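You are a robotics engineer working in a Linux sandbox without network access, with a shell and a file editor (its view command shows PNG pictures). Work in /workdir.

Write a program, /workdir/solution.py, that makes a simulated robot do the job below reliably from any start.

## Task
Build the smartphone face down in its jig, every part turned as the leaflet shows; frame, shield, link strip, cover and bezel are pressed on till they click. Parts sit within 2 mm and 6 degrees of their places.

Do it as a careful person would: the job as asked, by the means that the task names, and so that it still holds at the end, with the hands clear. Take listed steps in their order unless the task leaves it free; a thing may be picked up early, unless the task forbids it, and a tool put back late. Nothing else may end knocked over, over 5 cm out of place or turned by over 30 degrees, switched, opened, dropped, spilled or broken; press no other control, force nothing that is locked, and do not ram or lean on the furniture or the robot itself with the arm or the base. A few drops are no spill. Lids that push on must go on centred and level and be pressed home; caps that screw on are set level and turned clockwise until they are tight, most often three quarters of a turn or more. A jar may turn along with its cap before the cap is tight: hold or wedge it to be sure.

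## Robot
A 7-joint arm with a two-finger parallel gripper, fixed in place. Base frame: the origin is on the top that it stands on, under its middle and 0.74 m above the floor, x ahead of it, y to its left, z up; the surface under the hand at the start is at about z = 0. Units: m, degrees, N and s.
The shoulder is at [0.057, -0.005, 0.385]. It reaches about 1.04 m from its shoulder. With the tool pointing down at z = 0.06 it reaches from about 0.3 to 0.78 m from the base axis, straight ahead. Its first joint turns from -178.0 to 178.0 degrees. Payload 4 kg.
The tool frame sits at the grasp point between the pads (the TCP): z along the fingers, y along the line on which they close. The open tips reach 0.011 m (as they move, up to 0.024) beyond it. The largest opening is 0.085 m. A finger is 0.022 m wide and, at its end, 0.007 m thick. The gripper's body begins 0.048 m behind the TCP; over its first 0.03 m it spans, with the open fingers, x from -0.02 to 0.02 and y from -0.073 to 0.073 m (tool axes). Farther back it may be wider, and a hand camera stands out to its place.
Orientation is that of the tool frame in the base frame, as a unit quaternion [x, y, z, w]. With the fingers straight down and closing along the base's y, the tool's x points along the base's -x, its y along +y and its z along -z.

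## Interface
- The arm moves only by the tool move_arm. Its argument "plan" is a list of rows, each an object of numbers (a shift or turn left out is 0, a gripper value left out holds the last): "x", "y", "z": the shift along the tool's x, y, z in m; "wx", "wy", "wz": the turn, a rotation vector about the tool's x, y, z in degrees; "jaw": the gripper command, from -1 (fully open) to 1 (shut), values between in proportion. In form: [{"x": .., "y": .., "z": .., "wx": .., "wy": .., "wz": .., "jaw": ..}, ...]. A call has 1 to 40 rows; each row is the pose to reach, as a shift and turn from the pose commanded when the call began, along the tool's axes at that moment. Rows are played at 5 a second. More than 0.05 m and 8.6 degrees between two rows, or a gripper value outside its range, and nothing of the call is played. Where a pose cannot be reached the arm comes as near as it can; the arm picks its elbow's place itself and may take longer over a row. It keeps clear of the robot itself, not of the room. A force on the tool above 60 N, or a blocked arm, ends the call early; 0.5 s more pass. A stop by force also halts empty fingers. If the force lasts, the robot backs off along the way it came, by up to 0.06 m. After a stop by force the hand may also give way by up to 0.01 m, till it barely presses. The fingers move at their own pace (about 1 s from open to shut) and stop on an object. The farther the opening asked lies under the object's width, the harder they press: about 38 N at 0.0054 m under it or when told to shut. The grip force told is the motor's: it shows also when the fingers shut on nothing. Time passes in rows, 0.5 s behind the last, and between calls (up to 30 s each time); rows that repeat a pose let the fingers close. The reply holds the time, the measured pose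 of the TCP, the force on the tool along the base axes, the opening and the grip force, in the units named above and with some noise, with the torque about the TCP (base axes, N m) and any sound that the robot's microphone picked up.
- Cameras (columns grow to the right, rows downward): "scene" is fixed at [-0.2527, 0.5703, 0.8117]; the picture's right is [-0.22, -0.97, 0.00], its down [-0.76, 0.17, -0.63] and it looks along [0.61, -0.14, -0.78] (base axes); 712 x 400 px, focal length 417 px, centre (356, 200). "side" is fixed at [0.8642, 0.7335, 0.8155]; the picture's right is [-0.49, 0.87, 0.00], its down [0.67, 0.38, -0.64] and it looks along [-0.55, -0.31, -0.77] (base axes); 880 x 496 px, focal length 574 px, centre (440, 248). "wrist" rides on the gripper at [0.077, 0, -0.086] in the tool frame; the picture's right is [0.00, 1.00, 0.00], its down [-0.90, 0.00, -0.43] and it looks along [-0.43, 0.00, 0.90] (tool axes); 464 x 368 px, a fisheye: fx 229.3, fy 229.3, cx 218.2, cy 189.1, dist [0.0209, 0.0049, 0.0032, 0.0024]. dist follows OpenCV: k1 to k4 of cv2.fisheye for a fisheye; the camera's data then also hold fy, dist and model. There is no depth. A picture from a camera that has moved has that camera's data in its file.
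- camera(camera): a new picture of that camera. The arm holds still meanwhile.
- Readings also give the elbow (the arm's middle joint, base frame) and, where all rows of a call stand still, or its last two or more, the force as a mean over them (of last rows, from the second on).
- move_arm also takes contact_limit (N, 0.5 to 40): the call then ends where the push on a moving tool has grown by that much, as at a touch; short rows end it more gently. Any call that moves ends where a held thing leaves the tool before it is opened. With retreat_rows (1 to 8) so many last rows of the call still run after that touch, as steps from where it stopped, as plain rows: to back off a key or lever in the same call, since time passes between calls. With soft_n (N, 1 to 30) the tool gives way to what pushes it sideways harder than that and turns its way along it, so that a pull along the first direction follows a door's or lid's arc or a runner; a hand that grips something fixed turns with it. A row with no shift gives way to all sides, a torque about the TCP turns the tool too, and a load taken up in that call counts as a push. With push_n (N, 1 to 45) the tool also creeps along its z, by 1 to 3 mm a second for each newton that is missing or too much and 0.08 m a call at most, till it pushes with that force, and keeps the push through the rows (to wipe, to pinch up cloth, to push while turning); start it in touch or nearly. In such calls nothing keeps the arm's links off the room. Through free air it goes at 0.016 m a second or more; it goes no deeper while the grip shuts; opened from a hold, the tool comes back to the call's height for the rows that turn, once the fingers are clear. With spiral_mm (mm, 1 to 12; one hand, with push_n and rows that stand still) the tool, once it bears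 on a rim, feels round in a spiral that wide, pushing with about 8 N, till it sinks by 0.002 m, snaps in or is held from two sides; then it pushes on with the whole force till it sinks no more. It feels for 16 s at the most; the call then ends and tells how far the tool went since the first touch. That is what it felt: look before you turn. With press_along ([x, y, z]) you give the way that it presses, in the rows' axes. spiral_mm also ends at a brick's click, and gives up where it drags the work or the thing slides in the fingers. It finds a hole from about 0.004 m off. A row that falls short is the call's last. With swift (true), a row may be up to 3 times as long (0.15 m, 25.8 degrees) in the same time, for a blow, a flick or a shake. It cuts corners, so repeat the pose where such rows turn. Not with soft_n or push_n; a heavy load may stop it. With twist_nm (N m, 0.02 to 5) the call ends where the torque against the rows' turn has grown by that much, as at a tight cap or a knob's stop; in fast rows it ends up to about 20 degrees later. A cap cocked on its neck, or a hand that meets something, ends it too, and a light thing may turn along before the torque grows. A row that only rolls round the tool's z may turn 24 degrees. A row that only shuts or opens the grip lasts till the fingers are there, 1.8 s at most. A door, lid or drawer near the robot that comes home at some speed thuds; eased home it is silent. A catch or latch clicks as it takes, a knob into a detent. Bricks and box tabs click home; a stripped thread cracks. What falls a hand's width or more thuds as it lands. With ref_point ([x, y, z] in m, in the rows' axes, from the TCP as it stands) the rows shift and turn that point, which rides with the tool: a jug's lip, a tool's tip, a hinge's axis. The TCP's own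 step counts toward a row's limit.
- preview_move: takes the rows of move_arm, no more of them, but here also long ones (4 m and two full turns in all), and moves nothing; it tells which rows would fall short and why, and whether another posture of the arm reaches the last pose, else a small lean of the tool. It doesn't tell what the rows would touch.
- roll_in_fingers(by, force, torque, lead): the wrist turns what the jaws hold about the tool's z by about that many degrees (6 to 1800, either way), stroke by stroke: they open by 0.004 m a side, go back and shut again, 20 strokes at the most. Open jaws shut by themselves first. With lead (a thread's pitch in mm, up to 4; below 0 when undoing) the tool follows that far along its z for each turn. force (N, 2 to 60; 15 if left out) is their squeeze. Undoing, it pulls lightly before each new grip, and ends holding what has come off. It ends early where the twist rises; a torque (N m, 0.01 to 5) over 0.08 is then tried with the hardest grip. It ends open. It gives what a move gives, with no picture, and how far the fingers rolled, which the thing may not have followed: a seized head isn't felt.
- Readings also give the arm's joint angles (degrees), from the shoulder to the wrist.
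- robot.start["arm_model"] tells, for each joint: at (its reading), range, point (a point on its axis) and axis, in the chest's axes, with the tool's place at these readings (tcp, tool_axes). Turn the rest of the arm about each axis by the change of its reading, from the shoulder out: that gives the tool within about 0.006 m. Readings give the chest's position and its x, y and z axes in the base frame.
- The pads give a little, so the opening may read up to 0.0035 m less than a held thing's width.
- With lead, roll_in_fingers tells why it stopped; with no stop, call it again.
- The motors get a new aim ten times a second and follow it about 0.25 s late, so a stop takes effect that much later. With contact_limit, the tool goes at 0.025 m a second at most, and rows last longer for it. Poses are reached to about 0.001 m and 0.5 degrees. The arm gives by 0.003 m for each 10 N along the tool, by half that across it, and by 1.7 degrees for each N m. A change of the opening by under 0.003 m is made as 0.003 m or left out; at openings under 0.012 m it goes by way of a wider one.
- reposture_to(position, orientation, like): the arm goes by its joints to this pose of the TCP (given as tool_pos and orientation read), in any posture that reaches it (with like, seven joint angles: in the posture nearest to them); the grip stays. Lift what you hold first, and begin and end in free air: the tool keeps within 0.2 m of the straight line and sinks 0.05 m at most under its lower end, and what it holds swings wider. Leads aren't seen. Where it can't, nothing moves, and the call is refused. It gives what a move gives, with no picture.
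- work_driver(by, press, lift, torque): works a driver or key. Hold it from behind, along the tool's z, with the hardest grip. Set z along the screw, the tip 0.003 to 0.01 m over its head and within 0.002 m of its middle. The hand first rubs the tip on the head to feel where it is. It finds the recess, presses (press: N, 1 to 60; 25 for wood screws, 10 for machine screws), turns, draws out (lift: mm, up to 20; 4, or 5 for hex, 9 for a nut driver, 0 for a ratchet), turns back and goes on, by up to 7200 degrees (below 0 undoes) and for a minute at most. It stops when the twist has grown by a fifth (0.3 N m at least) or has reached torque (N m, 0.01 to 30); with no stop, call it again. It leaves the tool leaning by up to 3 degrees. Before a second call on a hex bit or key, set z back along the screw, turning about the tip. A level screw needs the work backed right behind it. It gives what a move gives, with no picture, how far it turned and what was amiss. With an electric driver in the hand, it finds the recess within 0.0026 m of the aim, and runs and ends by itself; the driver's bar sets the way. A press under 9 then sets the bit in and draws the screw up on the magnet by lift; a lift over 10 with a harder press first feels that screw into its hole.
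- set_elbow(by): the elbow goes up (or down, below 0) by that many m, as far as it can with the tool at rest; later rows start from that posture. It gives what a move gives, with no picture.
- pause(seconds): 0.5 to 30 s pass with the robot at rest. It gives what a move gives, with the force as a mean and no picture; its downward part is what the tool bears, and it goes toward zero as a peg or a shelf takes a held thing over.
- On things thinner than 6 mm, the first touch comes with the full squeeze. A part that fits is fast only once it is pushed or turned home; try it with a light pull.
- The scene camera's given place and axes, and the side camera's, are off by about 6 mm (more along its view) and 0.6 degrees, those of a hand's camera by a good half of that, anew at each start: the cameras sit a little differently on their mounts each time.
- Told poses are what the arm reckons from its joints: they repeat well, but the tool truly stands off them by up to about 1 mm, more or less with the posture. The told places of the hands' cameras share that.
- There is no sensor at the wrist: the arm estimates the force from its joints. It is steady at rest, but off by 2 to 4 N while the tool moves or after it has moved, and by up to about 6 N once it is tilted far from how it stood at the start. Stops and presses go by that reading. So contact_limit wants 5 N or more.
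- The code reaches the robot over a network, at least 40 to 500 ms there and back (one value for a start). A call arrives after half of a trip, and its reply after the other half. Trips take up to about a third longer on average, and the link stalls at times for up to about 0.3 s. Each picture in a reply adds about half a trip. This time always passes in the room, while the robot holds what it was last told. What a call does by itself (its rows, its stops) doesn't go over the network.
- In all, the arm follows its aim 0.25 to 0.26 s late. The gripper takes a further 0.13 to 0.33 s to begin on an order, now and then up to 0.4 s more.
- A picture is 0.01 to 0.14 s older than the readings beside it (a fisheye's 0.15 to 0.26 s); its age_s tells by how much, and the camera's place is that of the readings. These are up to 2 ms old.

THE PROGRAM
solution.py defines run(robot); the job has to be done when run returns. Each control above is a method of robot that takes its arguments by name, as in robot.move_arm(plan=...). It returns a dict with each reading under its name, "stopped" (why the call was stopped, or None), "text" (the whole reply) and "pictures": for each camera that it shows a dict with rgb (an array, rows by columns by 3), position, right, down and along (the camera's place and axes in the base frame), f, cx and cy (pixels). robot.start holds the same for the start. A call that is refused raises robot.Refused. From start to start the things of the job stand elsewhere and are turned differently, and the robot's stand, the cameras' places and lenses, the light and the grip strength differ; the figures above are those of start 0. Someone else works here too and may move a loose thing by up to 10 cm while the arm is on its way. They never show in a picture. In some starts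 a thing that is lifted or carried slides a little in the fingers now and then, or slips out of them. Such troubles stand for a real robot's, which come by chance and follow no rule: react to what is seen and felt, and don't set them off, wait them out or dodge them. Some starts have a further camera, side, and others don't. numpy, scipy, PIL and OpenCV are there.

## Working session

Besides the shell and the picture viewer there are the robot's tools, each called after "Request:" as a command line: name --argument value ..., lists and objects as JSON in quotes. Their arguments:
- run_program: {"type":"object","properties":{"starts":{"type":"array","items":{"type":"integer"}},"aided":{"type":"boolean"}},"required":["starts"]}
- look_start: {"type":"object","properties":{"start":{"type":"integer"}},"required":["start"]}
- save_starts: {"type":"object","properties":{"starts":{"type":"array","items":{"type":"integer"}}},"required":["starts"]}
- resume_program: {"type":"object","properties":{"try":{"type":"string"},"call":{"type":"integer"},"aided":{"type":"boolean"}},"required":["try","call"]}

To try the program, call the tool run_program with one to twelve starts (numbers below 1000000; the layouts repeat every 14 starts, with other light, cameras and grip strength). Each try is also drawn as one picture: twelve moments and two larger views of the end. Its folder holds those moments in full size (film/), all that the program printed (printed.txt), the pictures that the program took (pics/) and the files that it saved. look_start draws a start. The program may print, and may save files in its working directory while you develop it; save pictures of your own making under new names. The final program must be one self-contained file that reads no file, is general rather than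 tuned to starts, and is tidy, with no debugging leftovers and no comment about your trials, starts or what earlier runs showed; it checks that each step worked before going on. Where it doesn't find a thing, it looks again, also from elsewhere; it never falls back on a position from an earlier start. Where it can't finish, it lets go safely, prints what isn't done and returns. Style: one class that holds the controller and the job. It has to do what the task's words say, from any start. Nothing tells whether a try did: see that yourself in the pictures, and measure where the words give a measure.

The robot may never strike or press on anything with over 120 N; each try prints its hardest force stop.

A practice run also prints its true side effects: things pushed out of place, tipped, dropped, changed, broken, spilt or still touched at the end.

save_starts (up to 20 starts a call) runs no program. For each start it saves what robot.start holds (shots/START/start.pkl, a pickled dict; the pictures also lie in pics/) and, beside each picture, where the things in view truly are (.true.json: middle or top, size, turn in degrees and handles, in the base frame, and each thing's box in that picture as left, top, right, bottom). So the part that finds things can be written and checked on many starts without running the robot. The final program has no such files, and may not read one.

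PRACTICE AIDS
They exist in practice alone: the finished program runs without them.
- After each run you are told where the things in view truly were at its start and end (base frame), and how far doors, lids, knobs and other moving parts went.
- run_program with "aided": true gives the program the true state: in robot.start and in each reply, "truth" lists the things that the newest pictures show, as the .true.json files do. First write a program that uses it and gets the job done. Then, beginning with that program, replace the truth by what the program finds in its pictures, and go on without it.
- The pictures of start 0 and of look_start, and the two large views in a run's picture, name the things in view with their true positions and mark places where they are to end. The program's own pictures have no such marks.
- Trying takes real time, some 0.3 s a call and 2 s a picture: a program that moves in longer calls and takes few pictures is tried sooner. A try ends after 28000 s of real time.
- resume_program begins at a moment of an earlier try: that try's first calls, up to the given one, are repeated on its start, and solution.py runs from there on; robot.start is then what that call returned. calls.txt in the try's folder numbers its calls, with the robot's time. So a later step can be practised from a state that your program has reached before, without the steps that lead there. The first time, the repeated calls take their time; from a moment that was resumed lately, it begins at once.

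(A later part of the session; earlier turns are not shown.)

```bash
cd /workdir; cat src/40_find.py src/50_plan.py
```

```text
    # ------------------------------------------------------------------ getting to know the bench

    def find_jig(self):
        """Finds the jig from afar and confirms it from above."""
        self.glide(self.shifted(self.tool, (0, 0, max(0, .38 - self.tool[2, 3]))))
        for bearing in (None, -50, 0, 50):
            if bearing is not None:
                self.swing(self.pose(self.shoulder + .4 * self.pose(turn=(0, 0, bearing * DEG))[:3, 0]) @ FACE_DOWN)
            found = [guess for view in self.fixed_views() + [self.picture()]
                     for guess in self.candidates('jig', view, (.35, 0), .6, PAD[2], 2)]
            for _, guess in sorted(found, key=lambda guess: -guess[0])[:2]:
                with contextlib.suppress(OutOfReach):
                    view = self.look_at(guess[:3, 3], .47)
                    pose, share = self.sight_jig(view, guess)
                    if share > .4 and self.colour_score('jig', pose, [view]) > .35:
                        return pose
        raise Trouble('the jig is nowhere to be seen')

    def sight_jig(self, view, guess):
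        pose = self.candidates('jig', view, guess[:3, 3], .13, PAD[2], 1)[0][1]
        return self.fit('jig', pose, [view], (20, 20, 10, 2, 2, 10), (10, 8, 6, 4, 3, 2))

    def calibrate(self, jig):
        """Learns from the jig how the hand camera truly sits and how it shows colours."""
        views, sightings = [], []
        for distance in (.25, .25, .14, .14, .14, .14):
            views.append(self.look_at(self.apply(jig, PAD), distance, views[2:] if distance < .2 else views))
            jig = self.level(self.sight_jig(views[-1], jig)[0])
            sightings.append(jig[:3, 3].copy())
        rows = [np.c_[np.eye(3), -self.eye_of(view)[:3, :3]] for view in views] + [np.eye(6)[2], .05 * np.eye(6)[3:]]
        solution = np.linalg.lstsq(np.vstack(rows), np.concatenate(sightings + [np.zeros(4)]), rcond=None)[0]
        jig[:3, 3], self.mount = solution[:3], self.mount @ self.pose(solution[3:])
        jig, _ = self.fit('jig', jig, views, (5, 5, 1, .3, .3, 3), (6, 5, 4, 3, 2), calibrate=True)
        jig[2, 3] = self.feel_height(self.apply(jig, PAD)) - PAD[2]
        jig, share = self.fit('jig', self.level(jig), views, (5, 5, .005, .3, .3, 3), (5, 4, 3, 2, 2), calibrate=True)
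        if share < .55:
            raise Trouble('the views of the jig do not agree')
        margin = np.stack(np.meshgrid((-.042, .042), np.linspace(-.06, .06, 30), .0135), -1).reshape(-1, 3)
        slate = np.median(np.vstack([self.colours_at(view, self.apply(jig, margin)) for view in views]), 0)
        self.balance = self.balance * np.float32(COLOURS['slate'][0] / slate * np.sqrt(slate.mean() / 85))
        label = np.stack(np.meshgrid(np.linspace(-.03, .03, 40), np.linspace(-.079, -.071, 8), .0135), -1).reshape(-1, 3)
        self.poses['jig'] = max((self.level(jig) @ self.pose(turn=(0, 0, turn)) for turn in (0, np.pi)), key=lambda end: sum(
            self.colours_at(view, self.apply(end, label)).mean(1).std() for view in views[:2]))
        self.table = jig[2, 3]

    def colours_at(self, view, points):
        return self.sample(view, self.project(view, points)[0][None])[0]

    def feel_height(self, point):
        """The height at which the shut fingers touch a surface that is seen at a point."""
        self.open_to(0)
        tool = self.pose(point + (0, 0, self.tip_reach(0)), (0, 0, self.yaw_of(self.tool @ FACE_DOWN))) @ FACE_DOWN
        self.travel(tool)
        self.glide(self.shifted(tool, (0, 0, .008)), step=.008)
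        self.glide(self.shifted(tool, (0, 0, -.012)), step=.6 * MM, contact_limit=6)
        touched = self.reply['stopped']
        height = self.tool[2, 3] - self.tip_reach(0)
        self.glide(self.lifted(self.tool), step=.012)
        self.open_to(.085)
        if not touched:
            raise Trouble('the fingers felt nothing where the jig was seen')
        return height

    def fixed_views(self):
        """New pictures from the cameras that stand in the room."""
        return [self.view_of(self.robot.camera(camera=name)['pictures'][name]) for name in self.cameras]

    def survey(self, rows=(-.04,)):
        """Looks over the bench on both sides of the jig."""
        self.overview = []
        for y, x in itertools.product(rows, (0, -.22, -.44, .22, .44)):
            with contextlib.suppress(OutOfReach):
                self.overview.append(self.look_at(self.apply(self.poses['jig'], np.array([x, y, .01])), .27))

    def overview_of(self, pose, radius=.24):
        return [view for view in self.overview if np.linalg.norm((view['middle'] - pose[:3, 3])[:2]) < radius]

    def find_leaflet(self):
        """Finds the leaflet, which leans back behind the jig, by its pale face and the table round its foot."""
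        lean = self.pose(turn=(62 * DEG, 0, 0)) @ self.pose((0, LEAFLET[1], 0))
        face = self.apply(lean, np.stack(np.meshgrid(np.linspace(-.2, .2, 15), (-.14, -.125, -.08), 0), -1).reshape(-1, 3))
        ground = np.array([(x, y, 0) for x in np.linspace(-.2, .2, 15) for y in (-.008, -.02)]
                          + [(a * x, y, 0) for a in (-1, 1) for x in (.22, .235) for y in (0, .01, .02)])
        options = np.array([self.poses['jig'] @ self.pose((x, y, 0), (0, 0, yaw * DEG)) for x, y, yaw in itertools.product(
            np.arange(-.12, .121, .015), np.arange(.11, .3, .01), range(-27, 28, 3))])
        points = np.einsum('nij,pj->npi', options[:, :3, :3], np.r_[face, ground]) + options[:, None, :3, 3]
        score = 0
        for view in self.fixed_views() + self.overview:
            pixels, seen = self.project(view, points)
            rgb = self.sample(view, pixels)
            paleness = self.likeness(rgb, 'white') - self.likeness(rgb, 'table')
            score = score + (seen * paleness) @ np.r_[np.ones(len(face)), -np.ones(len(ground))]
        self.leaflet = options[np.argmax(score)] @ lean

    def find_trays(self):
        """Finds the two blue trays. The small one is known by the parts on its stands."""
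        found = sorted((guess for view in self.overview for guess in self.candidates(
            'large tray', view, view['middle'], .12, .008, 1)), key=lambda guess: -guess[0])
        first = found[0][1]
        second = next((pose for _, pose in found if np.linalg.norm(pose[:3, 3] - first[:3, 3]) > .25), first)
        options = []
        for places in ((first, second), (second, first)):
            for name, pose in zip(('small tray', 'large tray'), places):
                pose[2, 3] = self.table
                self.poses[name], _ = self.fit(name, self.turned_like(name, pose, self.poses['jig']), self.overview_of(pose, .3),
                                               (15, 15, .01, .01, .01, 10), (14, 12, 9, 6, 4, 3, 2))
            stocked = sum(self.colour_score(name, self.stand_of(name), self.overview_of(self.stand_of(name))) for name in STANDS)
            options.append((stocked, dict(self.poses)))
        self.poses = max(options, key=lambda option: option[0])[1]

    # ------------------------------------------------------------------ finding parts

    def bodies(self, *without):
        """The things that may hide others."""
        return [self.boxes_of(name, pose) for name, pose in self.poses.items() if name not in without and 'tray' not in name]

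    def top_of(self, name, pose):
        return self.apply(pose, np.array([0, 0, self.models[name]['points'][:, 2].mean()]))

    def turned_like(self, name, pose, reference):
        """Of the turns in which a thing looks the same, the one nearest to a reference."""
        step = 2 * np.pi / SYMMETRY.get(name, 1)
        return pose @ self.pose(turn=(0, 0, step * round((self.yaw_of(reference) - self.yaw_of(pose)) / step)))

    def headroom(self, points, *without):
        """How far points lie above the table and above the things on it, each along its own up."""
        room = points[:, 2] - self.table
        for name, pose in self.poses.items():
            if name not in without:
                local = (points - pose[:3, 3]) @ pose[:3, :3]
                over = (abs(local[:, :2]) < self.models[name]['size'][:2] / 2).all(1)
                if over.any():
                    plates = self.top_plate(self.models[name], local[over, :2])
                    tops = np.append(self.models[name]['shape'][:, 5], -1)[plates]
                    room[over] = np.minimum(room[over], local[over, 2] - tops)
        return room

    def stand_of(self, name):
        return self.poses['small tray'] @ self.pose(np.r_[STANDS[name][:2], 11] * MM)

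    def rating(self, name, pose, share, views):
        """How well a pose is borne out. What shows within the outline of a larger part may be print on it."""
        inside = any((abs(self.gap(self.poses[other], pose)[0][:2]) < self.models[other]['size'][:2] / 2).all()
                     for other in STEPS if other in self.poses and other != name)
        small = self.models[name]['size'][:2].max() < .1
        return share * self.colour_score(name, pose, views, self.bodies(name)) * (.4 if inside and small else 1)

    def guesses(self, name):
        """The poses in which the overview may show a part, best first."""
        found = sorted((guess for view in self.overview for guess in self.candidates(
            name, view, view['middle'], .16, self.table + .015, 2)), key=lambda guess: -guess[0])
        tries = [(pose, (8, 8, 5, 8, 8, 10), 0) for _, pose in found[:6]]
        if name in STANDS:
            tries.insert(0, (self.stand_of(name), (4, 4, .2, .2, .2, 2), .5))
        rated = []
        for pose, spread, bonus in tries:
            if all(np.linalg.norm(pose[:2, 3] - other[:2, 3]) > .008 for _, other in rated):
                views = self.overview_of(pose)
                pose, share = self.fit(name, pose, views, spread, bodies=self.bodies(name) if name == 'cover' else ())
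                rated.append(((self.rating(name, pose, share, views) + .1 * bonus) * (1 + bonus), pose))
        return [pose for _, pose in sorted(rated, key=lambda guess: -guess[0])]

    def take_stock(self):
        """Notes where the overview shows each loose part."""
        for name in sorted(set(STEPS) - set(self.done), key=lambda name: (name == 'cover', -self.models[name]['size'].prod())):
            self.poses[name] = self.turned_like(name, self.guesses(name)[0], self.poses['jig'])

    def refine(self, name, starts, views):
        """The best fit to close views from some starting poses: (rating, pose). Lying flat is the likelier way."""
        bodies = [self.boxes_of(other, pose) for other, pose in self.poses.items()
                  if other != name and (other in self.done or other in STEPS and name == 'cover')]
        if name == 'shield':
            starts = list(starts) + [pose @ self.pose(turn=(0, 0, np.pi / 2)) for pose in starts]
        rated = []
        for start in starts:
            pose, share = self.fit(name, start, views, (8, 8, 8, 20, 20, 12), (10, 8, 6, 4, 3, 2, 2), bodies)
            rated.append((share * self.colour_score(name, pose, views, bodies), pose))
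            if self.tilt_of(pose) < 9 * DEG:
                pose, share = self.fit(name, self.level(pose), views, (2, 2, 2, .05, .05, 3), (3, 2, 2), bodies)
                rated.append((1.05 * share * self.colour_score(name, pose, views, bodies), pose))
        rating, pose = max(rated, key=lambda entry: entry[0])
        return rating, self.turned_like(name, pose, self.poses['jig'])

    def inspect(self, name, guess):
        """Looks closely at a place from two sides: (rating, pose, views)."""
        size = self.models[name]['size']
        point, distance = self.top_of(name, guess), .135 + .2 * max(0, size[:2].max() - .03)
        views = [self.look_at(point, distance)]
        starts = [pose for _, pose in self.candidates(name, views[0], point, .02, point[2], 1)] + [guess]
        views.append(self.look_at(point, distance, views))
        return (*self.refine(name, starts, views), views)

    def locate(self, name):
        """Finds a loose part precisely, looking farther afield where it is not at its last known place."""
        rating, self.poses[name], views = self.inspect(name, self.poses[name])
        return views

    # ------------------------------------------------------------------ choosing a grip

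    def seat_of(self, name):
        base, place = STEPS[name]
        return self.poses[base] @ self.pose(np.array(place) * MM)

    def finger_points(self, width, play):
        """Points on the finger tips all the way from holding a width to being play wider, and on the rest of the hand."""
        across = np.arange(-1 * MM, 8 * MM + play / 2, 1.2 * MM)
        reach = self.tip_reach(width + 2 * np.clip(across - 7 * MM, 0, play / 2))
        tips = [(x, side * (width / 2 + y), z) for x in np.linspace(-.0117, .0117, 17) for side in (-1, 1)
                for y, z in zip(across, reach)]
        flanks = [(x, y, z - rise) for x, y, z in tips if abs(x) > .011 for rise in (.003, .007, .012)]
        return np.r_[tips, flanks, self.hand_points(width + play)[8:]]

    def hold_pose(self, width, turn, offset, pitch, roll):
        """The tool's pose on a part, with the lowest corner of its finger tips level with the part's underside."""
        pose = self.pose(turn=(0, 0, turn)) @ self.pose((offset, 0, 0)) @ FACE_DOWN @ self.pose(turn=(roll, 0, 0))
        pose = pose @ self.pose(turn=(0, pitch, 0)) @ self.pose((-.009 * np.clip(pitch / .3, -1, 1) * -1, 0, -self.tip_reach(width)))
        corners = np.array([(x, y, self.tip_reach(width)) for x in (-.011, .011) for y in (-width / 2, width / 2)])
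        return self.shifted(pose, (0, 0, -self.apply(pose, corners)[:, 2].min()))

    def plan_grip(self, name, seat, avoid=()):
        """The best way to take a part as it lies and to set it on a seat, or None."""
        model, pose = self.models[name], self.poses[name]
        x, y, width, length, _, flank = model['shape'][0]
        ways = []
        for turn in np.arange(4) * np.pi / 2:
            across, along = (length, width) if round(np.cos(turn)) else (width, length)
            if across < .061:
                span = max(6 * MM, .36 * along)
                for share, pitch, roll in itertools.product(np.linspace(-1, 1, 9), range(-50, 51, 10), (0, -4, 4, -9, 9, -15, 15)):
                    cost = share ** 2 * (1 + 10 * span) + abs(pitch) / 15 + abs(roll) / 3
                    ways.append((cost, across, turn, share * span, pitch * DEG, roll * DEG))
        best = dict(cost=np.inf)
        for cost, across, turn, offset, pitch, roll in sorted(ways):
            if cost >= best['cost']:
                break
            taking, setting = (self.hold_pose(across, turn, offset, pitch, lean) for lean in (roll, 0))
            if not all(.247 < np.linalg.norm(self.wrist_of(tool)) < .729 for tool in (pose @ taking, seat @ setting)):
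                continue
            to_take = .3 * MM - self.headroom(self.apply(pose @ taking, self.finger_points(across, PLAY)), name).min()
            to_set = .3 * MM - self.headroom(self.apply(seat @ setting, self.finger_points(across, RELEASE)), name).min()
            lift = max(to_take / pose[2, 2], min(to_set, flank - 2.5 * MM), -1.5 * MM if along > .1 else -.5 * MM)
            depth, drop = flank - lift - across * abs(np.sin(roll)), max(0, to_set - lift)
            if depth < 1.2 * MM or drop > 1.5 * MM:
                continue
            cost += 3 * max(0, 2.5 - depth / MM) + drop / MM + .3 * max(0, lift / MM)
            taking, setting = self.shifted(taking, (0, 0, lift)), self.shifted(setting, (0, 0, lift))
            cost += sum(60 * max(0, np.linalg.norm(self.wrist_of(tool)) - .7) for tool in (pose @ taking, seat @ setting))
            if cost < best['cost']:
                joints = [next(self.postures(tool), None) for end in (pose @ taking, seat @ setting) for tool in (end, self.lifted(end))]
                if all(posture is not None for posture in joints):
                    cost += sum(abs(posture[2]) + max(0, abs(posture[6]) - 2.8) for posture in joints) / 2
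                    if cost < best['cost']:
                        best = dict(cost=cost, hold=taking, width=across, depth=depth, drop=drop, way=(turn / DEG, offset / MM, pitch / DEG, roll / DEG, lift / MM))
        return best if 'hold' in best else None
```

```bash
cd /workdir; cat src/60_job.py src/90_run.py mk.py dev.py e_job.py off2.py truth.py
```

```text
    # ------------------------------------------------------------------ handling parts

    def take(self, name, plan, views):
        """Grips a part as planned and lifts it."""
        width = plan['width']
        self.open_to(width + PLAY)
        self.travel(self.poses[name] @ plan['hold'])
        view = self.picture()
        rating, pose = self.refine(name, [self.poses[name]], views + [view])
        self.poses[name] = pose
        tool = pose @ plan['hold']
        up = pose[:3, 2]
        self.glide(self.shifted(tool, .009 * up), step=.012)
        self.settle(self.shifted(tool, .008 * up), .5 * MM, 2)
        self.glide(tool, step=1.2 * MM, contact_limit=8)
        self.log('at grip', fmt(np.linalg.inv(tool) @ self.tool))
        self.command('move_arm', plan=[{'jaw': 1}])
        self.log('closed', fmt(np.linalg.inv(tool) @ self.tool), self.width, self.reply['gripper_force'], self.force)
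        if abs(self.width - width + 1.5 * MM) > 3.5 * MM:
            raise Trouble(f'the fingers missed the {name}')
        self.held, self.grip = name, self.squared(np.linalg.inv(self.tool) @ pose)
        self.glide(self.shifted(self.tool, (0, 0, .008)), step=.002)
        self.glide(self.lifted(self.tool), step=.008)

    def squared(self, grip):
        """A part's pose in the hand once the pads have centred it and laid its sides flat against them."""
        middle = self.pose((0, 0, self.models[self.held]['shape'][0, 5] / 2))
        grip = grip @ middle
        axis = grip[:3, np.argmax(abs(grip[1, :2]))]
        grip[:3, :3] = self.pose(turn=np.cross(axis * np.sign(axis[1]), (0, 1, 0)))[:3, :3] @ grip[:3, :3]
        grip[1, 3] = 0
        return grip @ np.linalg.inv(middle)

    def track_held(self, view):
        """Corrects the held part's pose in the hand from a picture."""
        name = self.held
        crosswise = abs(self.grip[1, 0]) > .7
        spread = (.4, 3, .3, 3, .5, 1) if crosswise else (3, .4, .3, .5, 3, 1)
        pose, share = self.fit(name, self.poses[name], [view], spread, (5, 4, 3, 2, 2))
        self.grip = np.linalg.inv(self.tool) @ pose
        self.poses[name] = pose
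        self.log('   grip', fmt(self.grip), 'colour', self.colour_score(name, pose, [view]))
        return share

    def track_phone(self, views):
        """Corrects the poses of the jig and of what sits in it from new pictures."""
        stack = ['jig'] + self.done
        for name in stack:
            if name in ('jig', 'cover') or name in ('frame', 'main board') and 'cover' not in stack:
                spread = (3, 3, .4, .1, .1, 1) if name == 'jig' else (.5, .5, .2, .1, .1, .5)
                pose, share = self.fit(name, self.poses[name], views, spread, (4, 3, 2, 2) if name == 'jig' else (2, 2, 2), self.bodies(name))
                if share > .4:
                    moved = pose @ np.linalg.inv(self.poses[name])
                    for other in stack:
                        if self.rests_on(other, name):
                            self.poses[other] = moved @ self.poses[other]

    def rests_on(self, name, base):
        return name == base or name in STEPS and self.rests_on(STEPS[name][0], base)

    def set_in(self, name, plan):
        """Carries the held part to its seat, lowers it and lets go."""
        for height in (None, .005):
            tool = self.seat_of(name) @ np.linalg.inv(self.grip)
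            if height is None:
                self.travel(tool)
            else:
                self.glide(self.shifted(tool, (0, 0, height + .002)), step=.008)
                self.settle(self.shifted(tool, (0, 0, height)), .5 * MM, 2)
            view = self.picture()
            self.track_held(view)
            self.track_phone([view])
        tool = self.seat_of(name) @ np.linalg.inv(self.grip)
        self.settle(self.shifted(tool, (0, 0, .0035)), .25 * MM)
        self.log('above', fmt(np.linalg.inv(self.seat_of(name)) @ self.poses[name]))
        self.glide(self.shifted(tool, (0, 0, -.002)), step=.7 * MM, contact_limit=8)
        self.log('down', fmt(np.linalg.inv(self.seat_of(name)) @ self.poses[name]), self.force)
        self.picture()
        self.held = None
        self.open_to(plan['width'] + RELEASE)
        self.glide(self.shifted(self.tool, (0, 0, .008)), step=.003)
        self.glide(self.lifted(self.tool), step=.012)

    def check(self, name):
        self.open_to(.085)
        seat = self.seat_of(name)
        views = [self.look_at(self.top_of(name, seat), .135)]
        views.append(self.look_at(self.top_of(name, seat), .135, views))
        self.track_phone(views)
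        seat = self.seat_of(name)
        self.poses[name], share = self.fit(name, seat, views, (2, 2, 2, 5, 5, 5), (4, 3, 2, 2))
        self.log('CHECK', name, fmt(np.linalg.inv(seat) @ self.poses[name]), share, self.colour_score(name, self.poses[name], views))

    def press(self, name, place=(0, 0), force=30):
        self.open_to(0)
        pose = self.poses[name]
        top = self.models[name]['shape'][self.top_plate(self.models[name], np.array([place]))[0], 5]
        point = self.apply(pose, np.r_[place, top]) + (0, 0, self.tip_reach(0))
        tools = [self.pose(point, (0, 0, self.yaw_of(pose) + turn)) @ FACE_DOWN for turn in np.arange(4) * np.pi / 2]
        tool = min((tool for tool in tools if self.reaches(tool)), key=lambda tool: np.linalg.norm(self.gap(self.tool, tool)[1]))
        self.travel(tool)
        self.glide(self.shifted(tool, (0, 0, .004)), step=.008)
        self.glide(self.shifted(tool, (0, 0, -.016)), step=.6 * MM, contact_limit=force)
        self.log('pressed', name, fmt(np.linalg.inv(tool) @ self.tool), self.force)
        self.glide(self.lifted(self.tool), step=.008)

    def install(self, name):
        views = self.locate(name)
        plan = self.plan_grip(name, self.seat_of(name))
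        self.log('PLAN', name, fmt(self.poses[name]), plan and {k: np.round(v, 4) for k, v in plan.items() if k != 'hold'})
        self.take(name, plan, views)
        self.set_in(name, plan)
        self.check(name)
        if name in CLICKING:
            self.press(name)
            self.check(name)
        self.done.append(name)

    def prepare(self):
        self.calibrate(self.find_jig())
        self.survey()
        self.find_leaflet()
        self.find_trays()
        self.take_stock()


def run(robot):
    PhoneBuilder(robot).build()
"""mk.py [exp.py [checkpoint.pkl]] : builds solution.py"""
import sys,glob,base64,zlib
s=''.join(open(f).read() for f in sorted(glob.glob('src/*.py')))
if len(sys.argv)>1:
    state=repr(base64.b64encode(zlib.compress(open(sys.argv[2],'rb').read())).decode()) if len(sys.argv)>2 else 'None'
    s+=open('dev.py').read()+f'\nSTATE={state}\n'+open(sys.argv[1]).read()
open('solution.py','w').write(s)
compile(s,'solution.py','exec')

import pickle, time, base64, zlib, traceback
def fmt(T): return f"{np.round(T[:3,3]*1e3,2).tolist()} {Rotation.from_matrix(T[:3,:3]).as_euler('ZYX',degrees=True).round(1).tolist()}"
class Dev(PhoneBuilder):
    calls = 0
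    npic = 0
    def log(self, *a):
        with open('log.txt', 'a') as f: print(f"[{self.calls} t{self.reply['t']}]", *a, file=f)
    def command(self, control, **k):
        try: super().command(control, **k)
        except OutOfReach as e: self.log('  refused', e, k.get('position'), np.round(k.get('like', 0))); raise
        self.calls += 1
        r = self.reply
        extra = [l for l in r['text'].split('\n') if l.split(':')[0] not in KNOWN]
        with open('trace.txt', 'a') as f:
            print(self.calls, r['t'], control, len(k.get('plan', ())), {a: b for a, b in k.items() if a not in ('plan', 'position', 'orientation', 'like')}, fmt(self.tool @ FACE_DOWN), 'w', r['width'], r['gripper_force'], 'F', self.force.tolist(), 'q', r['joint angles'], r['stopped'], extra, file=f)
        if r['stopped'] or extra: self.log('  !', control, r['stopped'], extra)
    def view_of(self, picture, hand=None):
        v = super().view_of(picture, hand); self.calls += 1; self.npic += 1
        v['id'] = self.calls
        pickle.dump(dict(picture=picture, tool=self.tool, width=self.width, hand=hand is not None, mount=self.mount, poses=dict(self.poses), held=self.held, grip=self.grip, done=list(self.done)), open(f'v{self.calls:04d}.pkl', 'wb'))
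        return v
    def fit(self, name, pose, views, spread, *a, **k):
        T, s = super().fit(name, pose, views, spread, *a, **k)
        if not getattr(self, 'quiet', 0): self.log('  fit', name, [v['id'] for v in views], spread, fmt(T), round(s, 2), ('mount ' + fmt(self.mount)) if k.get('calibrate') else '')
        return T, s
    def checkpoint(self, tag):
        st = {k: v for k, v in self.__dict__.items() if k not in ('robot', 'models', 'reply')}
        pickle.dump(st, open(f'ck_{self.calls:04d}_{tag}.pkl'.replace(' ', '_'), 'wb'))
    @classmethod
    def make(cls, robot, state):
        if state is None: return cls(robot)
        self = cls.__new__(cls); self.robot = robot
        self.models = {name: self.build_model(plates) for name, plates in MODELS.items()}
        self.__dict__.update(pickle.loads(zlib.decompress(base64.b64decode(state))))
        if 'tool_pos' in robot.start: self.note(robot.start)
        return self
KNOWN = {'t','tool_pos','orientation','force','mean force','moment','width','gripper_force','joint angles','elbow',"joints allow a turn about the tool's z of",'chest position','chest axes'}
UPTO='motor'
def run(robot):
    b=Dev.make(robot,STATE)
    try:
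        if STATE is None:
            b.quiet=1; b.prepare(); b.quiet=0
            b.command('pause',seconds=.5); b.checkpoint('survey')
        for n in STEPS:
            if n not in b.done:
                b.log('=====',n); b.install(n); b.command('pause',seconds=.5); b.checkpoint(n)
            if n==UPTO: break
    except Exception: traceback.print_exc()
import pickle,glob,json,numpy as np,cv2,time,sys,os
os.chdir('/workdir')
exec(compile(''.join(open(f).read() for f in sorted(glob.glob('src/*.py'))),'src','exec'))
from viz import save,grid
from truth import truth
class R0:
    class Refused(Exception): pass
    def __init__(s,n=0): s.start=pickle.load(open(f'shots/{n}/start.pkl','rb'))
def new(n=0): return PhoneBuilder(R0(n))
def rd(run): return sorted(glob.glob(f"runs/{run[0]:03d}_start{run[1]}" if isinstance(run,tuple) else f"runs/{int(run):03d}_*"))[0]
def raw(run,i): return pickle.load(open(f'{rd(run)}/v{i:04d}.pkl','rb'))
def ids(run): return [int(f[-8:-4]) for f in sorted(glob.glob(f'{rd(run)}/v*.pkl'))]
def lv(b,run,i,state=False):
    o=raw(run,i)
    if state: b.mount,b.poses,b.held,b.grip,b.done=o['mount'],dict(o['poses']),o['held'],o['grip'],o['done']; b.tool=o['tool']; b.width=o['width']
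    v=b.view_of(o['picture'],b.hand_boxes(o['tool'],o['width']) if o['hand'] else None); v['id']=i; v['tool']=o['tool']
    return v
def fmt(T): return f"{np.round(T[:3,3]*1e3,2).tolist()} {Rotation.from_matrix(T[:3,:3]).as_euler('ZYX',degrees=True).round(1).tolist()}"
def draw(b,name,T,v,scale=4,pad=14,bodies=()):
    pts,g,f,w,t=b.match_edges(name,T,v,2,bodies)
    allp=b.project(v,b.apply(T,b.models[name]['points']))[0]
    lo=np.maximum(allp.min(0)-pad,0).astype(int); hi=np.minimum(allp.max(0)+pad,v['rgb'].shape[1::-1]).astype(int)
    if (hi<=lo).any(): return np.zeros((10,10,3),np.uint8)
    if scale>20: scale=scale/(hi-lo).max()
    im=cv2.resize(v['rgb'][lo[1]:hi[1],lo[0]:hi[0]],None,fx=scale,fy=scale,interpolation=cv2.INTER_CUBIC)
    for u,ff,ww in zip(b.project(v,pts)[0],f,w):
        c=(0,255,0) if abs(ff)<.8 and ww>.1 else (255,0,255)
        cv2.circle(im,tuple(np.round(((u-lo+.5)*scale-.5)*16).astype(int)),14,c,-1,cv2.LINE_AA,4)
    return im
import json,glob,numpy as np
NAMES={'phone jig':'jig','display panel':'display','phone frame':'frame','teal phone cover':'cover','copper shield':'shield','black loudspeaker':'loudspeaker','blue charging board':'charging board','vibration motor':'motor','green main board':'main board','white earpiece':'earpiece','gold camera':'gold camera','silver camera':'silver camera','flat phone battery':'battery','orange link strip':'link strip','camera bezel':'bezel','smartphone leaflet':'leaflet'}
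def truth(s):
    out={}
    for f in glob.glob(f'shots/{s}/pics/*.true.json'):
        for t in json.load(open(f))['things']:
            n=NAMES.get(t['name'],t['name'])
            if 'tray' in n: n='small tray' if t['size'][1]>0.2 else 'large tray'
            out[n]=t
    return out
if __name__=='__main__':
  for s in range(14):
    T=truth(s); print('---',s,[n for n in T if n not in NAMES.values()])
    for n in ('jig','leaflet','small tray','large tray','display','frame','cover','battery','shield','bezel','link strip','main board'):
        if n in T:
            t=T[n]; c=t['centre']; r=np.hypot(c[0]-.06,c[1]); az=np.degrees(np.arctan2(c[1],c[0]-.06))
            print(f"{n[:5]}({c[0]:.3f},{c[1]:.3f},{c[2]*1e3:.0f}) y{t['yaw']:.0f} t{t['tilt']} r{r:.2f} a{az:.0f}",end=' | ')
    print()
```

View /workdir/start0/pics/000_scene.png

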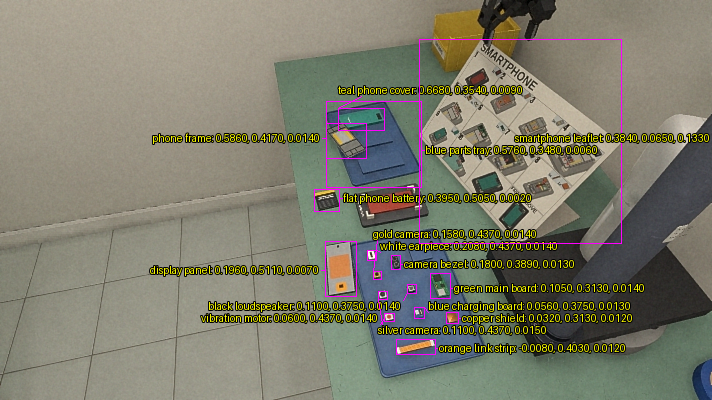

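View /workdir/start0/pics/000_side.png

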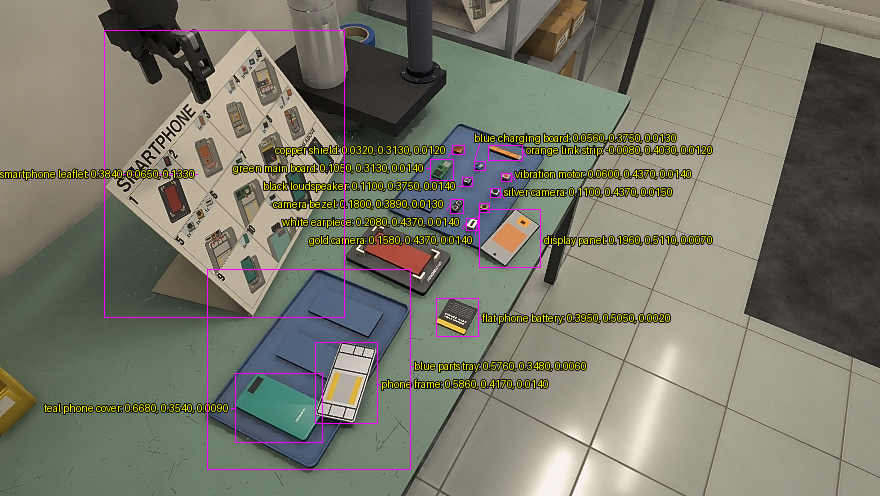

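```bash
cd /workdir; ls runs; ls runs/009_start0 | head -60; tail -25 runs/009_start0/trace.txt | cut -c1-330; tail -20 runs/009_start0/log.txt | cut -c1-250; python3 truth.py | cut -c1-700
```

```text
002_start13
003_start0
005_start0
006_start0
007_start0
008_start0
008_start10
008_start11
008_start13
008_start2
008_start5
008_start7
008_start9
009_start0
010_start0
calls.txt
ck_0050_survey.pkl
film
film.png
log.txt
pics
printed.txt
solution.py
trace.txt
v0002.pkl
v0003.pkl
v0005.pkl
v0008.pkl
v0011.pkl
v0014.pkl
v0017.pkl
v0020.pkl
v0023.pkl
v0026.pkl
v0035.pkl
v0038.pkl
v0041.pkl
v0044.pkl
v0047.pkl
v0048.pkl
v0049.pkl
v0053.pkl
v0056.pkl
v0060.pkl
31 66.3 move_arm 3 {} [339.8, 356.2, 72.2] [150.0, -0.1, -0.3] w 0.0 28.4 F [0.8, -0.7, -0.6] q [51.3, 48.3, -0.4, 105.8, 0.5, 25.6, -82.0] None []
32 68.3 move_arm 1 {} [339.9, 356.2, 72.2] [150.0, -0.1, -0.3] w 0.0853 0.1 F [0.97, -0.77, -0.78] q [51.3, 48.4, -0.4, 105.7, 0.5, 25.6, -82.0] None []
33 70.2 reposture_to 0 {} [341.6, 395.4, 182.4] [150.1, 0.1, 0.1] w 0.0853 0.0 F [-0.5, 1.4, -2.0] q [54.7, 38.6, 0.5, 96.2, -0.3, 45.2, -84.1] None []
34 71.3 pause 0 {'seconds': 0.5} [341.7, 395.2, 181.9] [150.0, 0.0, 0.1] w 0.0853 0.0 F [-0.45, 1.46, -1.66] q [54.7, 38.7, 0.4, 96.2, -0.3, 45.2, -84.1] None []
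36 74.0 reposture_to 0 {} [561.8, 394.1, 181.7] [150.0, 0.0, 0.1] w 0.0853 0.1 F [-0.5, 0.0, -3.0] q [38.5, 56.4, 1.0, 57.3, -0.9, 66.4, -67.5] None []
37 75.1 pause 0 {'seconds': 0.5} [561.7, 394.1, 182.3] [150.0, 0.1, 0.1] w 0.0853 0.0 F [-0.67, -0.08, -2.87] q [38.5, 56.3, 1.0, 57.4, -0.8, 66.4, -67.5] None []
39 77.9 reposture_to 0 {} [750.1, 376.1, 178.4] [149.6, 6.1, -10.0] w 0.0853 0.0 F [0.1, 1.4, -0.9] q [28.7, 76.1, 1.8, 14.7, -1.8, 77.5, -58.1] None []
40 79.0 pause 0 {'seconds': 0.5} [749.9, 376.5, 178.8] [149.6, 6.2, -10.1] w 0.0853 0.0 F [-0.15, 1.35, -0.69] q [28.7, 76.0, 1.9, 14.8, -1.8, 77.4, -58.1] None []
42 84.3 reposture_to 0 {} [121.8, 395.7, 182.4] [150.0, 0.1, -0.1] w 0.0853 0.1 F [0.6, 0.6, -1.4] q [81.8, 30.7, 1.0, 113.3, -0.6, 35.9, -110.4] None []
43 85.4 pause 0 {'seconds': 0.5} [121.9, 395.8, 182.2] [150.0, 0.1, -0.1] w 0.0853 0.0 F [0.7, 0.47, -1.46] q [81.7, 30.8, 1.0, 113.2, -0.6, 35.9, -110.4] None []
45 88.7 reposture_to 0 {} [-98.3, 396.3, 182.1] [150.3, 0.2, -0.1] w 0.0853 0.1 F [-0.7, 1.2, -0.1] q [100.1, 34.7, -16.8, 107.6, 15.1, 40.0, -155.5] None []
46 89.8 pause 0 {'seconds': 0.5} [-98.1, 396.5, 182.1] [150.3, 0.2, -0.1] w 0.0853 0.1 F [-0.54, 1.21, -0.15] q [100.0, 34.7, -16.8, 107.6, 15.1, 40.0, -155.4] None []
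50 108.5 pause 0 {'seconds': 0.5} [-98.1, 396.4, 182.1] [150.3, 0.2, -0.1] w 0.0853 0.1 F [-0.62, 1.09, -0.21] q [100.0, 34.7, -16.8, 107.6, 15.1, 40.0, -155.4] None []
51 111.8 reposture_to 0 {} [169.4, 529.0, 69.9] [149.7, -0.2, 0.2] w 0.0853 0.0 F [-0.6, 0.9, -1.4] q [78.7, 55.1, 1.1, 86.4, -1.8, 38.7, -107.0] None []
52 112.9 pause 0 {'seconds': 0.5} [169.1, 529.2, 70.4] [149.7, -0.1, 0.1] w 0.0853 0.1 F [-0.56, 0.89, -1.33] q [78.8, 55.0, 1.1, 86.5, -1.8, 38.6, -107.0] None []
54 121.8 reposture_to 0 {} [212.3, 485.2, 70.3] [-60.0, 0.0, 0.3] w 0.0853 0.1 F [-0.5, -0.9, -1.1] q [72.1, 52.5, -0.6, 93.8, 1.2, 33.6, 46.4] None []
55 122.9 pause 0 {'seconds': 0.5} [212.3, 485.1, 70.1] [-60.1, -0.0, 0.2] w 0.0853 0.0 F [-0.44, -1.01, -1.04] q [72.1, 52.5, -0.6, 93.8, 1.2, 33.6, 46.4] None []
57 125.1 move_arm 1 {} [212.2, 485.2, 70.1] [-60.1, -0.0, 0.2] w 0.0684 0.0 F [-0.46, -1.03, -1.01] q [72.1, 52.5, -0.6, 93.8, 1.2, 33.6, 46.4] None []
58 128.2 reposture_to 0 {} [195.4, 514.2, 70.6] [-7.3, -1.2, -9.5] w 0.0684 0.0 F [0.2, -0.1, -1.6] q [75.1, 59.3, -2.5, 76.3, 5.4, 53.9, 92.6] None []
59 129.3 pause 0 {'seconds': 0.5} [195.7, 514.3, 71.0] [-7.3, -1.2, -9.3] w 0.0684 0.0 F [0.23, -0.1, -1.7] q [75.1, 59.2, -2.5, 76.3, 5.4, 53.9, 92.5] None []
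61 131.1 move_arm 4 {} [196.4, 516.7, 34.0] [-7.3, -0.8, -8.8] w 0.0684 0.1 F [-0.3, -0.9, -1.3] q [74.6, 63.0, -3.0, 76.0, 5.8, 49.9, 92.5] None []
62 131.8 move_arm 1 {} [195.7, 514.0, 32.9] [-7.3, -0.8, -8.9] w 0.0684 0.2 F [-0.2, -0.6, -1.3] q [74.6, 62.8, -3.0, 76.6, 5.8, 49.5, 92.4] None []
63 132.7 move_arm 1 {} [196.1, 516.1, 33.5] [-7.3, -0.8, -8.3] w 0.0684 0.1 F [0.3, 0.2, -1.7] q [74.5, 62.7, -3.0, 76.8, 5.9, 48.9, 92.4] None []
64 134.8 move_arm 8 {'contact_limit': 8} [196.5, 514.2, 24.2] [-7.3, -1.2, -8.8] w 0.0684 0.0 F [-0.5, -0.3, -2.4] q [74.7, 63.7, -2.8, 76.6, 6.2, 48.5, 92.0] None []
65 136.6 move_arm 1 {} [196.9, 516.9, 28.5] [-7.2, -1.0, -8.4] w 0.0 14.6 F [-0.43, -0.87, 1.78] q [74.6, 63.4, -3.0, 76.4, 6.2, 48.7, 92.2] stopped in row 1: the held thing left the tool; the commanded pose is now the measured one ['stopped in row 1: the held thing left the tool; the commanded pose is now the measured one']
[30 t65.1]   ! move_arm stopped in row 20: the force on the tool changed by as much as was asked; the commanded pose now lies on the row's line, as far along as the tool got ["stopped in row 20: the force on the tool changed by as much as was asked; 
[44 t85.4]   refused reposture_to was refused: it found no way there; nothing moved [-0.09825857341694842, 0.39623230174028873, 0.18226604954849226] [ 112.   33.    0.  108.    0.   39. -142.]
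[50 t108.5] ===== display
[56 t122.9]   fit display [53, 56] (8, 8, 8, 20, 20, 12) [195.95, 511.37, 5.94] [-97.4, -9.2, 1.0] 0.87 
[56 t122.9]   fit display [53, 56] (8, 8, 8, 20, 20, 12) [195.95, 511.37, 5.94] [-97.5, -9.2, 1.0] 0.87 
[56 t122.9] PLAN display [195.95, 511.37, 5.94] [-97.4, -9.2, 1.0] {'cost': np.float64(0.3873), 'width': np.float64(0.06), 'depth': np.float64(0.0024), 'drop': np.int64(0), 'way': array([90.    ,  0.    ,  0.    ,  0.    ,  0.5719])}
[60 t129.3]   fit display [53, 56, 60] (8, 8, 8, 20, 20, 12) [195.96, 511.21, 5.88] [-97.5, -8.7, 0.9] 0.86 
[60 t129.3]   fit display [53, 56, 60] (2, 2, 2, 0.05, 0.05, 3) [195.91, 510.71, 6.27] [-97.6, -0.0, 0.0] 0.53 
[64 t134.8] at grip [-0.45, 0.21, 0.83] [-0.0, -0.3, 0.0]
[65 t136.6]   ! move_arm stopped in row 1: the held thing left the tool; the commanded pose is now the measured one ['stopped in row 1: the held thing left the tool; the commanded pose is now the measured one']
[65 t136.6] closed [-0.57, 2.26, -3.84] [-0.1, -0.1, -0.3] 0.0 14.6 [-0.43 -0.87  1.78]
--- 0 ['large tray']
leafl(0.384,0.065,133) y-166 t0 r0.33 a11 | large(0.576,0.348,6) y-176 t0 r0.62 a34 | displ(0.196,0.511,7) y-97 t10 r0.53 a75 | frame(0.586,0.417,14) y108 t2 r0.67 a38 | cover(0.668,0.354,9) y-176 t0 r0.70 a30 | batte(0.395,0.505,2) y-87 t0 r0.61 a56 | shiel(0.032,0.313,12) y180 t0 r0.31 a95 | bezel(0.180,0.389,13) y180 t0 r0.41 a73 | link (-0.008,0.403,12) y180 t0 r0.41 a100 | main (0.105,0.313,14) y180 t0 r0.32 a82 | 
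--- 1 ['small tray']
jig(0.440,0.305,13) y180 t0 r0.49 a39 | small(0.200,0.325,7) y-180 t0 r0.35 a67 | displ(0.569,0.312,13) y28 t0 r0.60 a32 | frame(0.754,0.400,16) y-25 t0 r0.80 a30 | cover(0.779,0.384,9) y-177 t0 r0.82 a28 | batte(0.116,0.445,10) y-111 t13 r0.45 a83 | shiel(0.132,0.263,12) y-180 t0 r0.27 a75 | bezel(0.280,0.339,13) y-180 t0 r0.40 a57 | link (0.092,0.353,12) y-180 t0 r0.35 a85 | main (0.205,0.263,14) y-180 t0 r0.30 a61 | 
--- 2 ['small tray']
jig(0.562,-0.131,13) y135 t0 r0.52 a-15 | small(0.400,0.058,7) y140 t0 r0.34 a10 | displ(0.704,-0.203,13) y104 t0 r0.68 a-17 | frame(0.823,-0.282,15) y149 t2 r0.81 a-20 | cover(0.856,-0.340,9) y149 t0 r0.87 a-23 | batte(0.438,0.217,2) y-156 t0 r0.44 a30 | shiel(0.427,-0.025,12) y-165 t0 r0.37 a-4 | bezel(0.470,0.018,13) y140 t0 r0.41 a3 | link (0.334,0.148,12) y140 t0 r0.31 a28 | main (0.364,0.007,14) y140 t0 r0.30 a1 | 
--- 3 []
jig(0.491,-0.131,13) y135 t0 r0.45 a-17 | leafl(0.264,-0.288,133) y126 t0 r0.35 a-55 | displ(0.680,-0.176,13) y-79 t0 r0.64 a-16 | frame(0.762,-0.300,16) y130 t3 r0.76 a-23 | cover(0.775,-0.335,9) y148 t0 r0.79 a-25 | batte(0.558,0.059,2) y177 t0 r0.50 a7 | shiel(0.345,-0.033,10) y-148 t23 r0.29 a-7 | bezel(0.402,0.007,13) y135 t0 r0.34 a1 | link (0.279,0.149,12) y135 t0 r0.26 a34 | main (0.296,0.006,14) y135 t0 r0.24 a1 | 
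--- 4 []
jig(0.562,-0.131,13) y135 t0 r0.52 a-15 | leafl(0.332,-0.275,133) y143 t0 r0.39 a-45 | displ(0.765,-0.184,9) y-54 t6 r0.73 a-15 | frame(0.726,-0.366,13) y101 t0 r0.76 a-29 | cover(0.809,-0.419,9) y134 t0 r0.86 a-29 | batte(0.579,0.072,8) y-175 t9 r0.52 a8 | shiel(0.315,0.057,12) y135 t0 r0.26 a13 | bezel(0.473,0.006,13) y135 t0 r0.41 a1 | link (0.350,0.149,12) y135 t0 r0.33 a27 | main (0.366,0.006,14) y135 t0 r0.31 a1 | 
--- 5 ['small tray']
jig(0.562,-0.131,13) y135 t0 r0.52 a-15 | small(0.405,0.058,7) y137 t0 r0.35 a10 | displ(0.869,-0.302,15) y-179 t0 r0.86 a-20 | frame(0.728,-0.204,13) y-57 t0 r0.70 a-17 | cover(0.853,-0.300,9) y156 t0 r0.85 a-21 | batte(0.395,0.232,10) y-79 t12 r0.41 a35 | shiel(0.312,0.059,12) y137 t0 r0.26 a13 | bezel(0.473,0.014,13) y137 t0 r0.41 a2 | link (0.344,0.152,12) y137 t0 r0.32 a28 | main (0.366,0.009,14) y137 t0 r0.31 a2 | 
--- 6 []
jig(0.390,0.305,13) y180 t0 r0.45 a43 | leafl(0.391,0.018,133) y166 t0 r0.33 a3 | displ(0.451,0.460,8) y61 t6 r0.60 a50 | frame(0.599,0.303,13) y90 t0 r0.62 a29 | cover(0.726,0.336,9) y-178 t0 r0.75 a27 | batte(0.347,0.451,2) y58 t0 r0.53 a58 | shiel(0.203,0.269,9) y140 t19 r0.30 a62 | bezel(0.221,0.337,13) y178 t0 r0.37 a64 | link (0.034,0.357,12) y178 t0 r0.36 a94 | main (0.144,0.264,14) y178 t0 r0.28 a72 | 
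--- 7 ['small tray']
jig(0.390,0.305,13) y180 t0 r0.45 a43 | small(0.150,0.325,7) y180 t0 r0.34 a75 | displ(0.582,0.227,13) y97 t0 r0.57 a24 | frame(0.669,0.373,14) y-56 t2 r0.71 a31 | cover(0.762,0.343,9) y-172 t0 r0.78 a26 | batte(-0.017,0.316,10) y154 t12 r0.33 a104 | shiel(0.082,0.263,12) y180 t0 r0.26 a85 | bezel(0.230,0.339,13) y180 t0 r0.38 a63 | link (0.042,0.353,12) y180 t0 r0.35 a93 | main (0.155,0.263,14) y180 t0 r0.28 a70 | 
--- 8 ['small tray']
small(0.336,0.194,7) y135 t0 r0.34 a35 | displ(0.681,0.004,11) y-42 t9 r0.62 a0 | frame(0.764,-0.132,15) y-40 t3 r0.72 a-11 | cover(0.762,-0.197,9) y140 t0 r0.73 a-16 | batte(0.512,-0.136,9) y44 t15 r0.47 a-17 | shiel(0.345,0.113,9) y38 t21 r0.31 a22 | bezel(0.402,0.148,13) y135 t0 r0.37 a23 | link (0.279,0.291,12) y135 t0 r0.36 a53 | main (0.296,0.147,14) y135 t0 r0.28 a32 | 
--- 9 ['large tray']
jig(0.421,-0.060,13) y135 t0 r0.37 a-9 | large(0.625,-0.224,6) y140 t0 r0.61 a-22 | displ(0.756,-0.290,13) y27 t5 r0.75 a-23 | frame(0.553,-0.247,13) y-122 t0 r0.55 a-27 | cover(0.696,-0.283,9) y140 t0 r0.70 a-24 | batte(0.445,0.138,2) y139 t0 r0.41 a20 | shiel(0.286,0.046,10) y119 t29 r0.23 a12 | bezel(0.332,0.077,13) y135 t0 r0.28 a16 | link (0.209,0.220,12) y135 t0 r0.27 a56 | main (0.225,0.076,14) y135 t0 r0.18 a25 | 
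--- 10 []
jig(0.491,-0.060,13) y135 t0 r0.44 a-8 | leafl(0.293,-0.248,133) y125 t0 r0.34 a-47 | displ(0.639,-0.136,13) y143 t0 r0.59 a-13 | frame(0.736,-0.198,15) y-114 t2 r0.70 a-16 | cover(0.787,-0.246,9) y143 t0 r0.77 a-19 | batte(0.431,0.043,11) y23 t8 r0.37 a7 | shiel(0.245,0.143,12) y134 t0 r0.23 a38 | bezel(0.402,0.089,13) y134 t0 r0.35 a15 | link (0.282,0.234,12) y134 t0 r0.32 a47 | main (0.295,0.091,14) y134 t0 r0.25 a21 | 
--- 11 ['small tray']
jig(0.491,-0.060,13) y135 t0 r0.44 a-8 | small(0.329,0.144,7) y131 t0 r0.31 a28 | displ(0.556,-0.193,13) y-11 t0 r0.53 a-21 | frame(0.723,-0.198,15) y-45 t2 r0.69 a-17 | cover(0.782,-0.229,9) y148 t0 r0.76 a-18 | batte(0.596,-0.094,13) y124 t0 r0.54 a-10 | shiel(0.392,0.123,9) y34 t26 r0.35 a20 | bezel(0.400,0.100,13) y128 t27 r0.35 a16 | link (0.280,0.244,12) y131 t0 r0.33 a48 | main (0.286,0.100,14) y131 t0 r0.25 a24 | 
--- 12 ['small tray']
jig(0.490,0.305,13) y180 t0 r0.53 a35 | small(0.241,0.324,7) y178 t0 r0.37 a61 | displ(0.629,0.308,13) y178 t0 r0.65 a28 | frame(0.727,0.363,13) y129 t0 r0.76 a29 | cover(0.814,0.299,9) y177 t0 r0.81 a22 | batte(0.579,0.466,2) y-73 t0 r0.70 a42 | shiel(0.171,0.264,12) y178 t0 r0.29 a67 | bezel(0.322,0.336,13) y178 t0 r0.43 a52 | link (0.134,0.356,12) y178 t0 r0.36 a78 | main (0.244,0.262,14) y178 t0 r0.32 a55 | 
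--- 13 []
jig(0.440,0.305,13) y180 t0 r0.49 a39 | leafl(0.469,0.026,133) y-174 t0 r0.41 a4 | displ(0.603,0.403,12) y17 t9 r0.68 a37 | frame(0.749,0.286,15) y155 t2 r0.75 a23 | cover(0.799,0.321,9) y-174 t0 r0.81 a23 | batte(-0.026,0.356,2) y132 t0 r0.37 a104 | shiel(0.123,0.282,10) y-52 t28 r0.29 a77 | bezel(0.263,0.344,13) y-180 t0 r0.40 a59 | link (0.075,0.357,12) y-180 t0 r0.36 a88 | main (0.188,0.268,14) y-180 t0 r0.30 a64 | 
```

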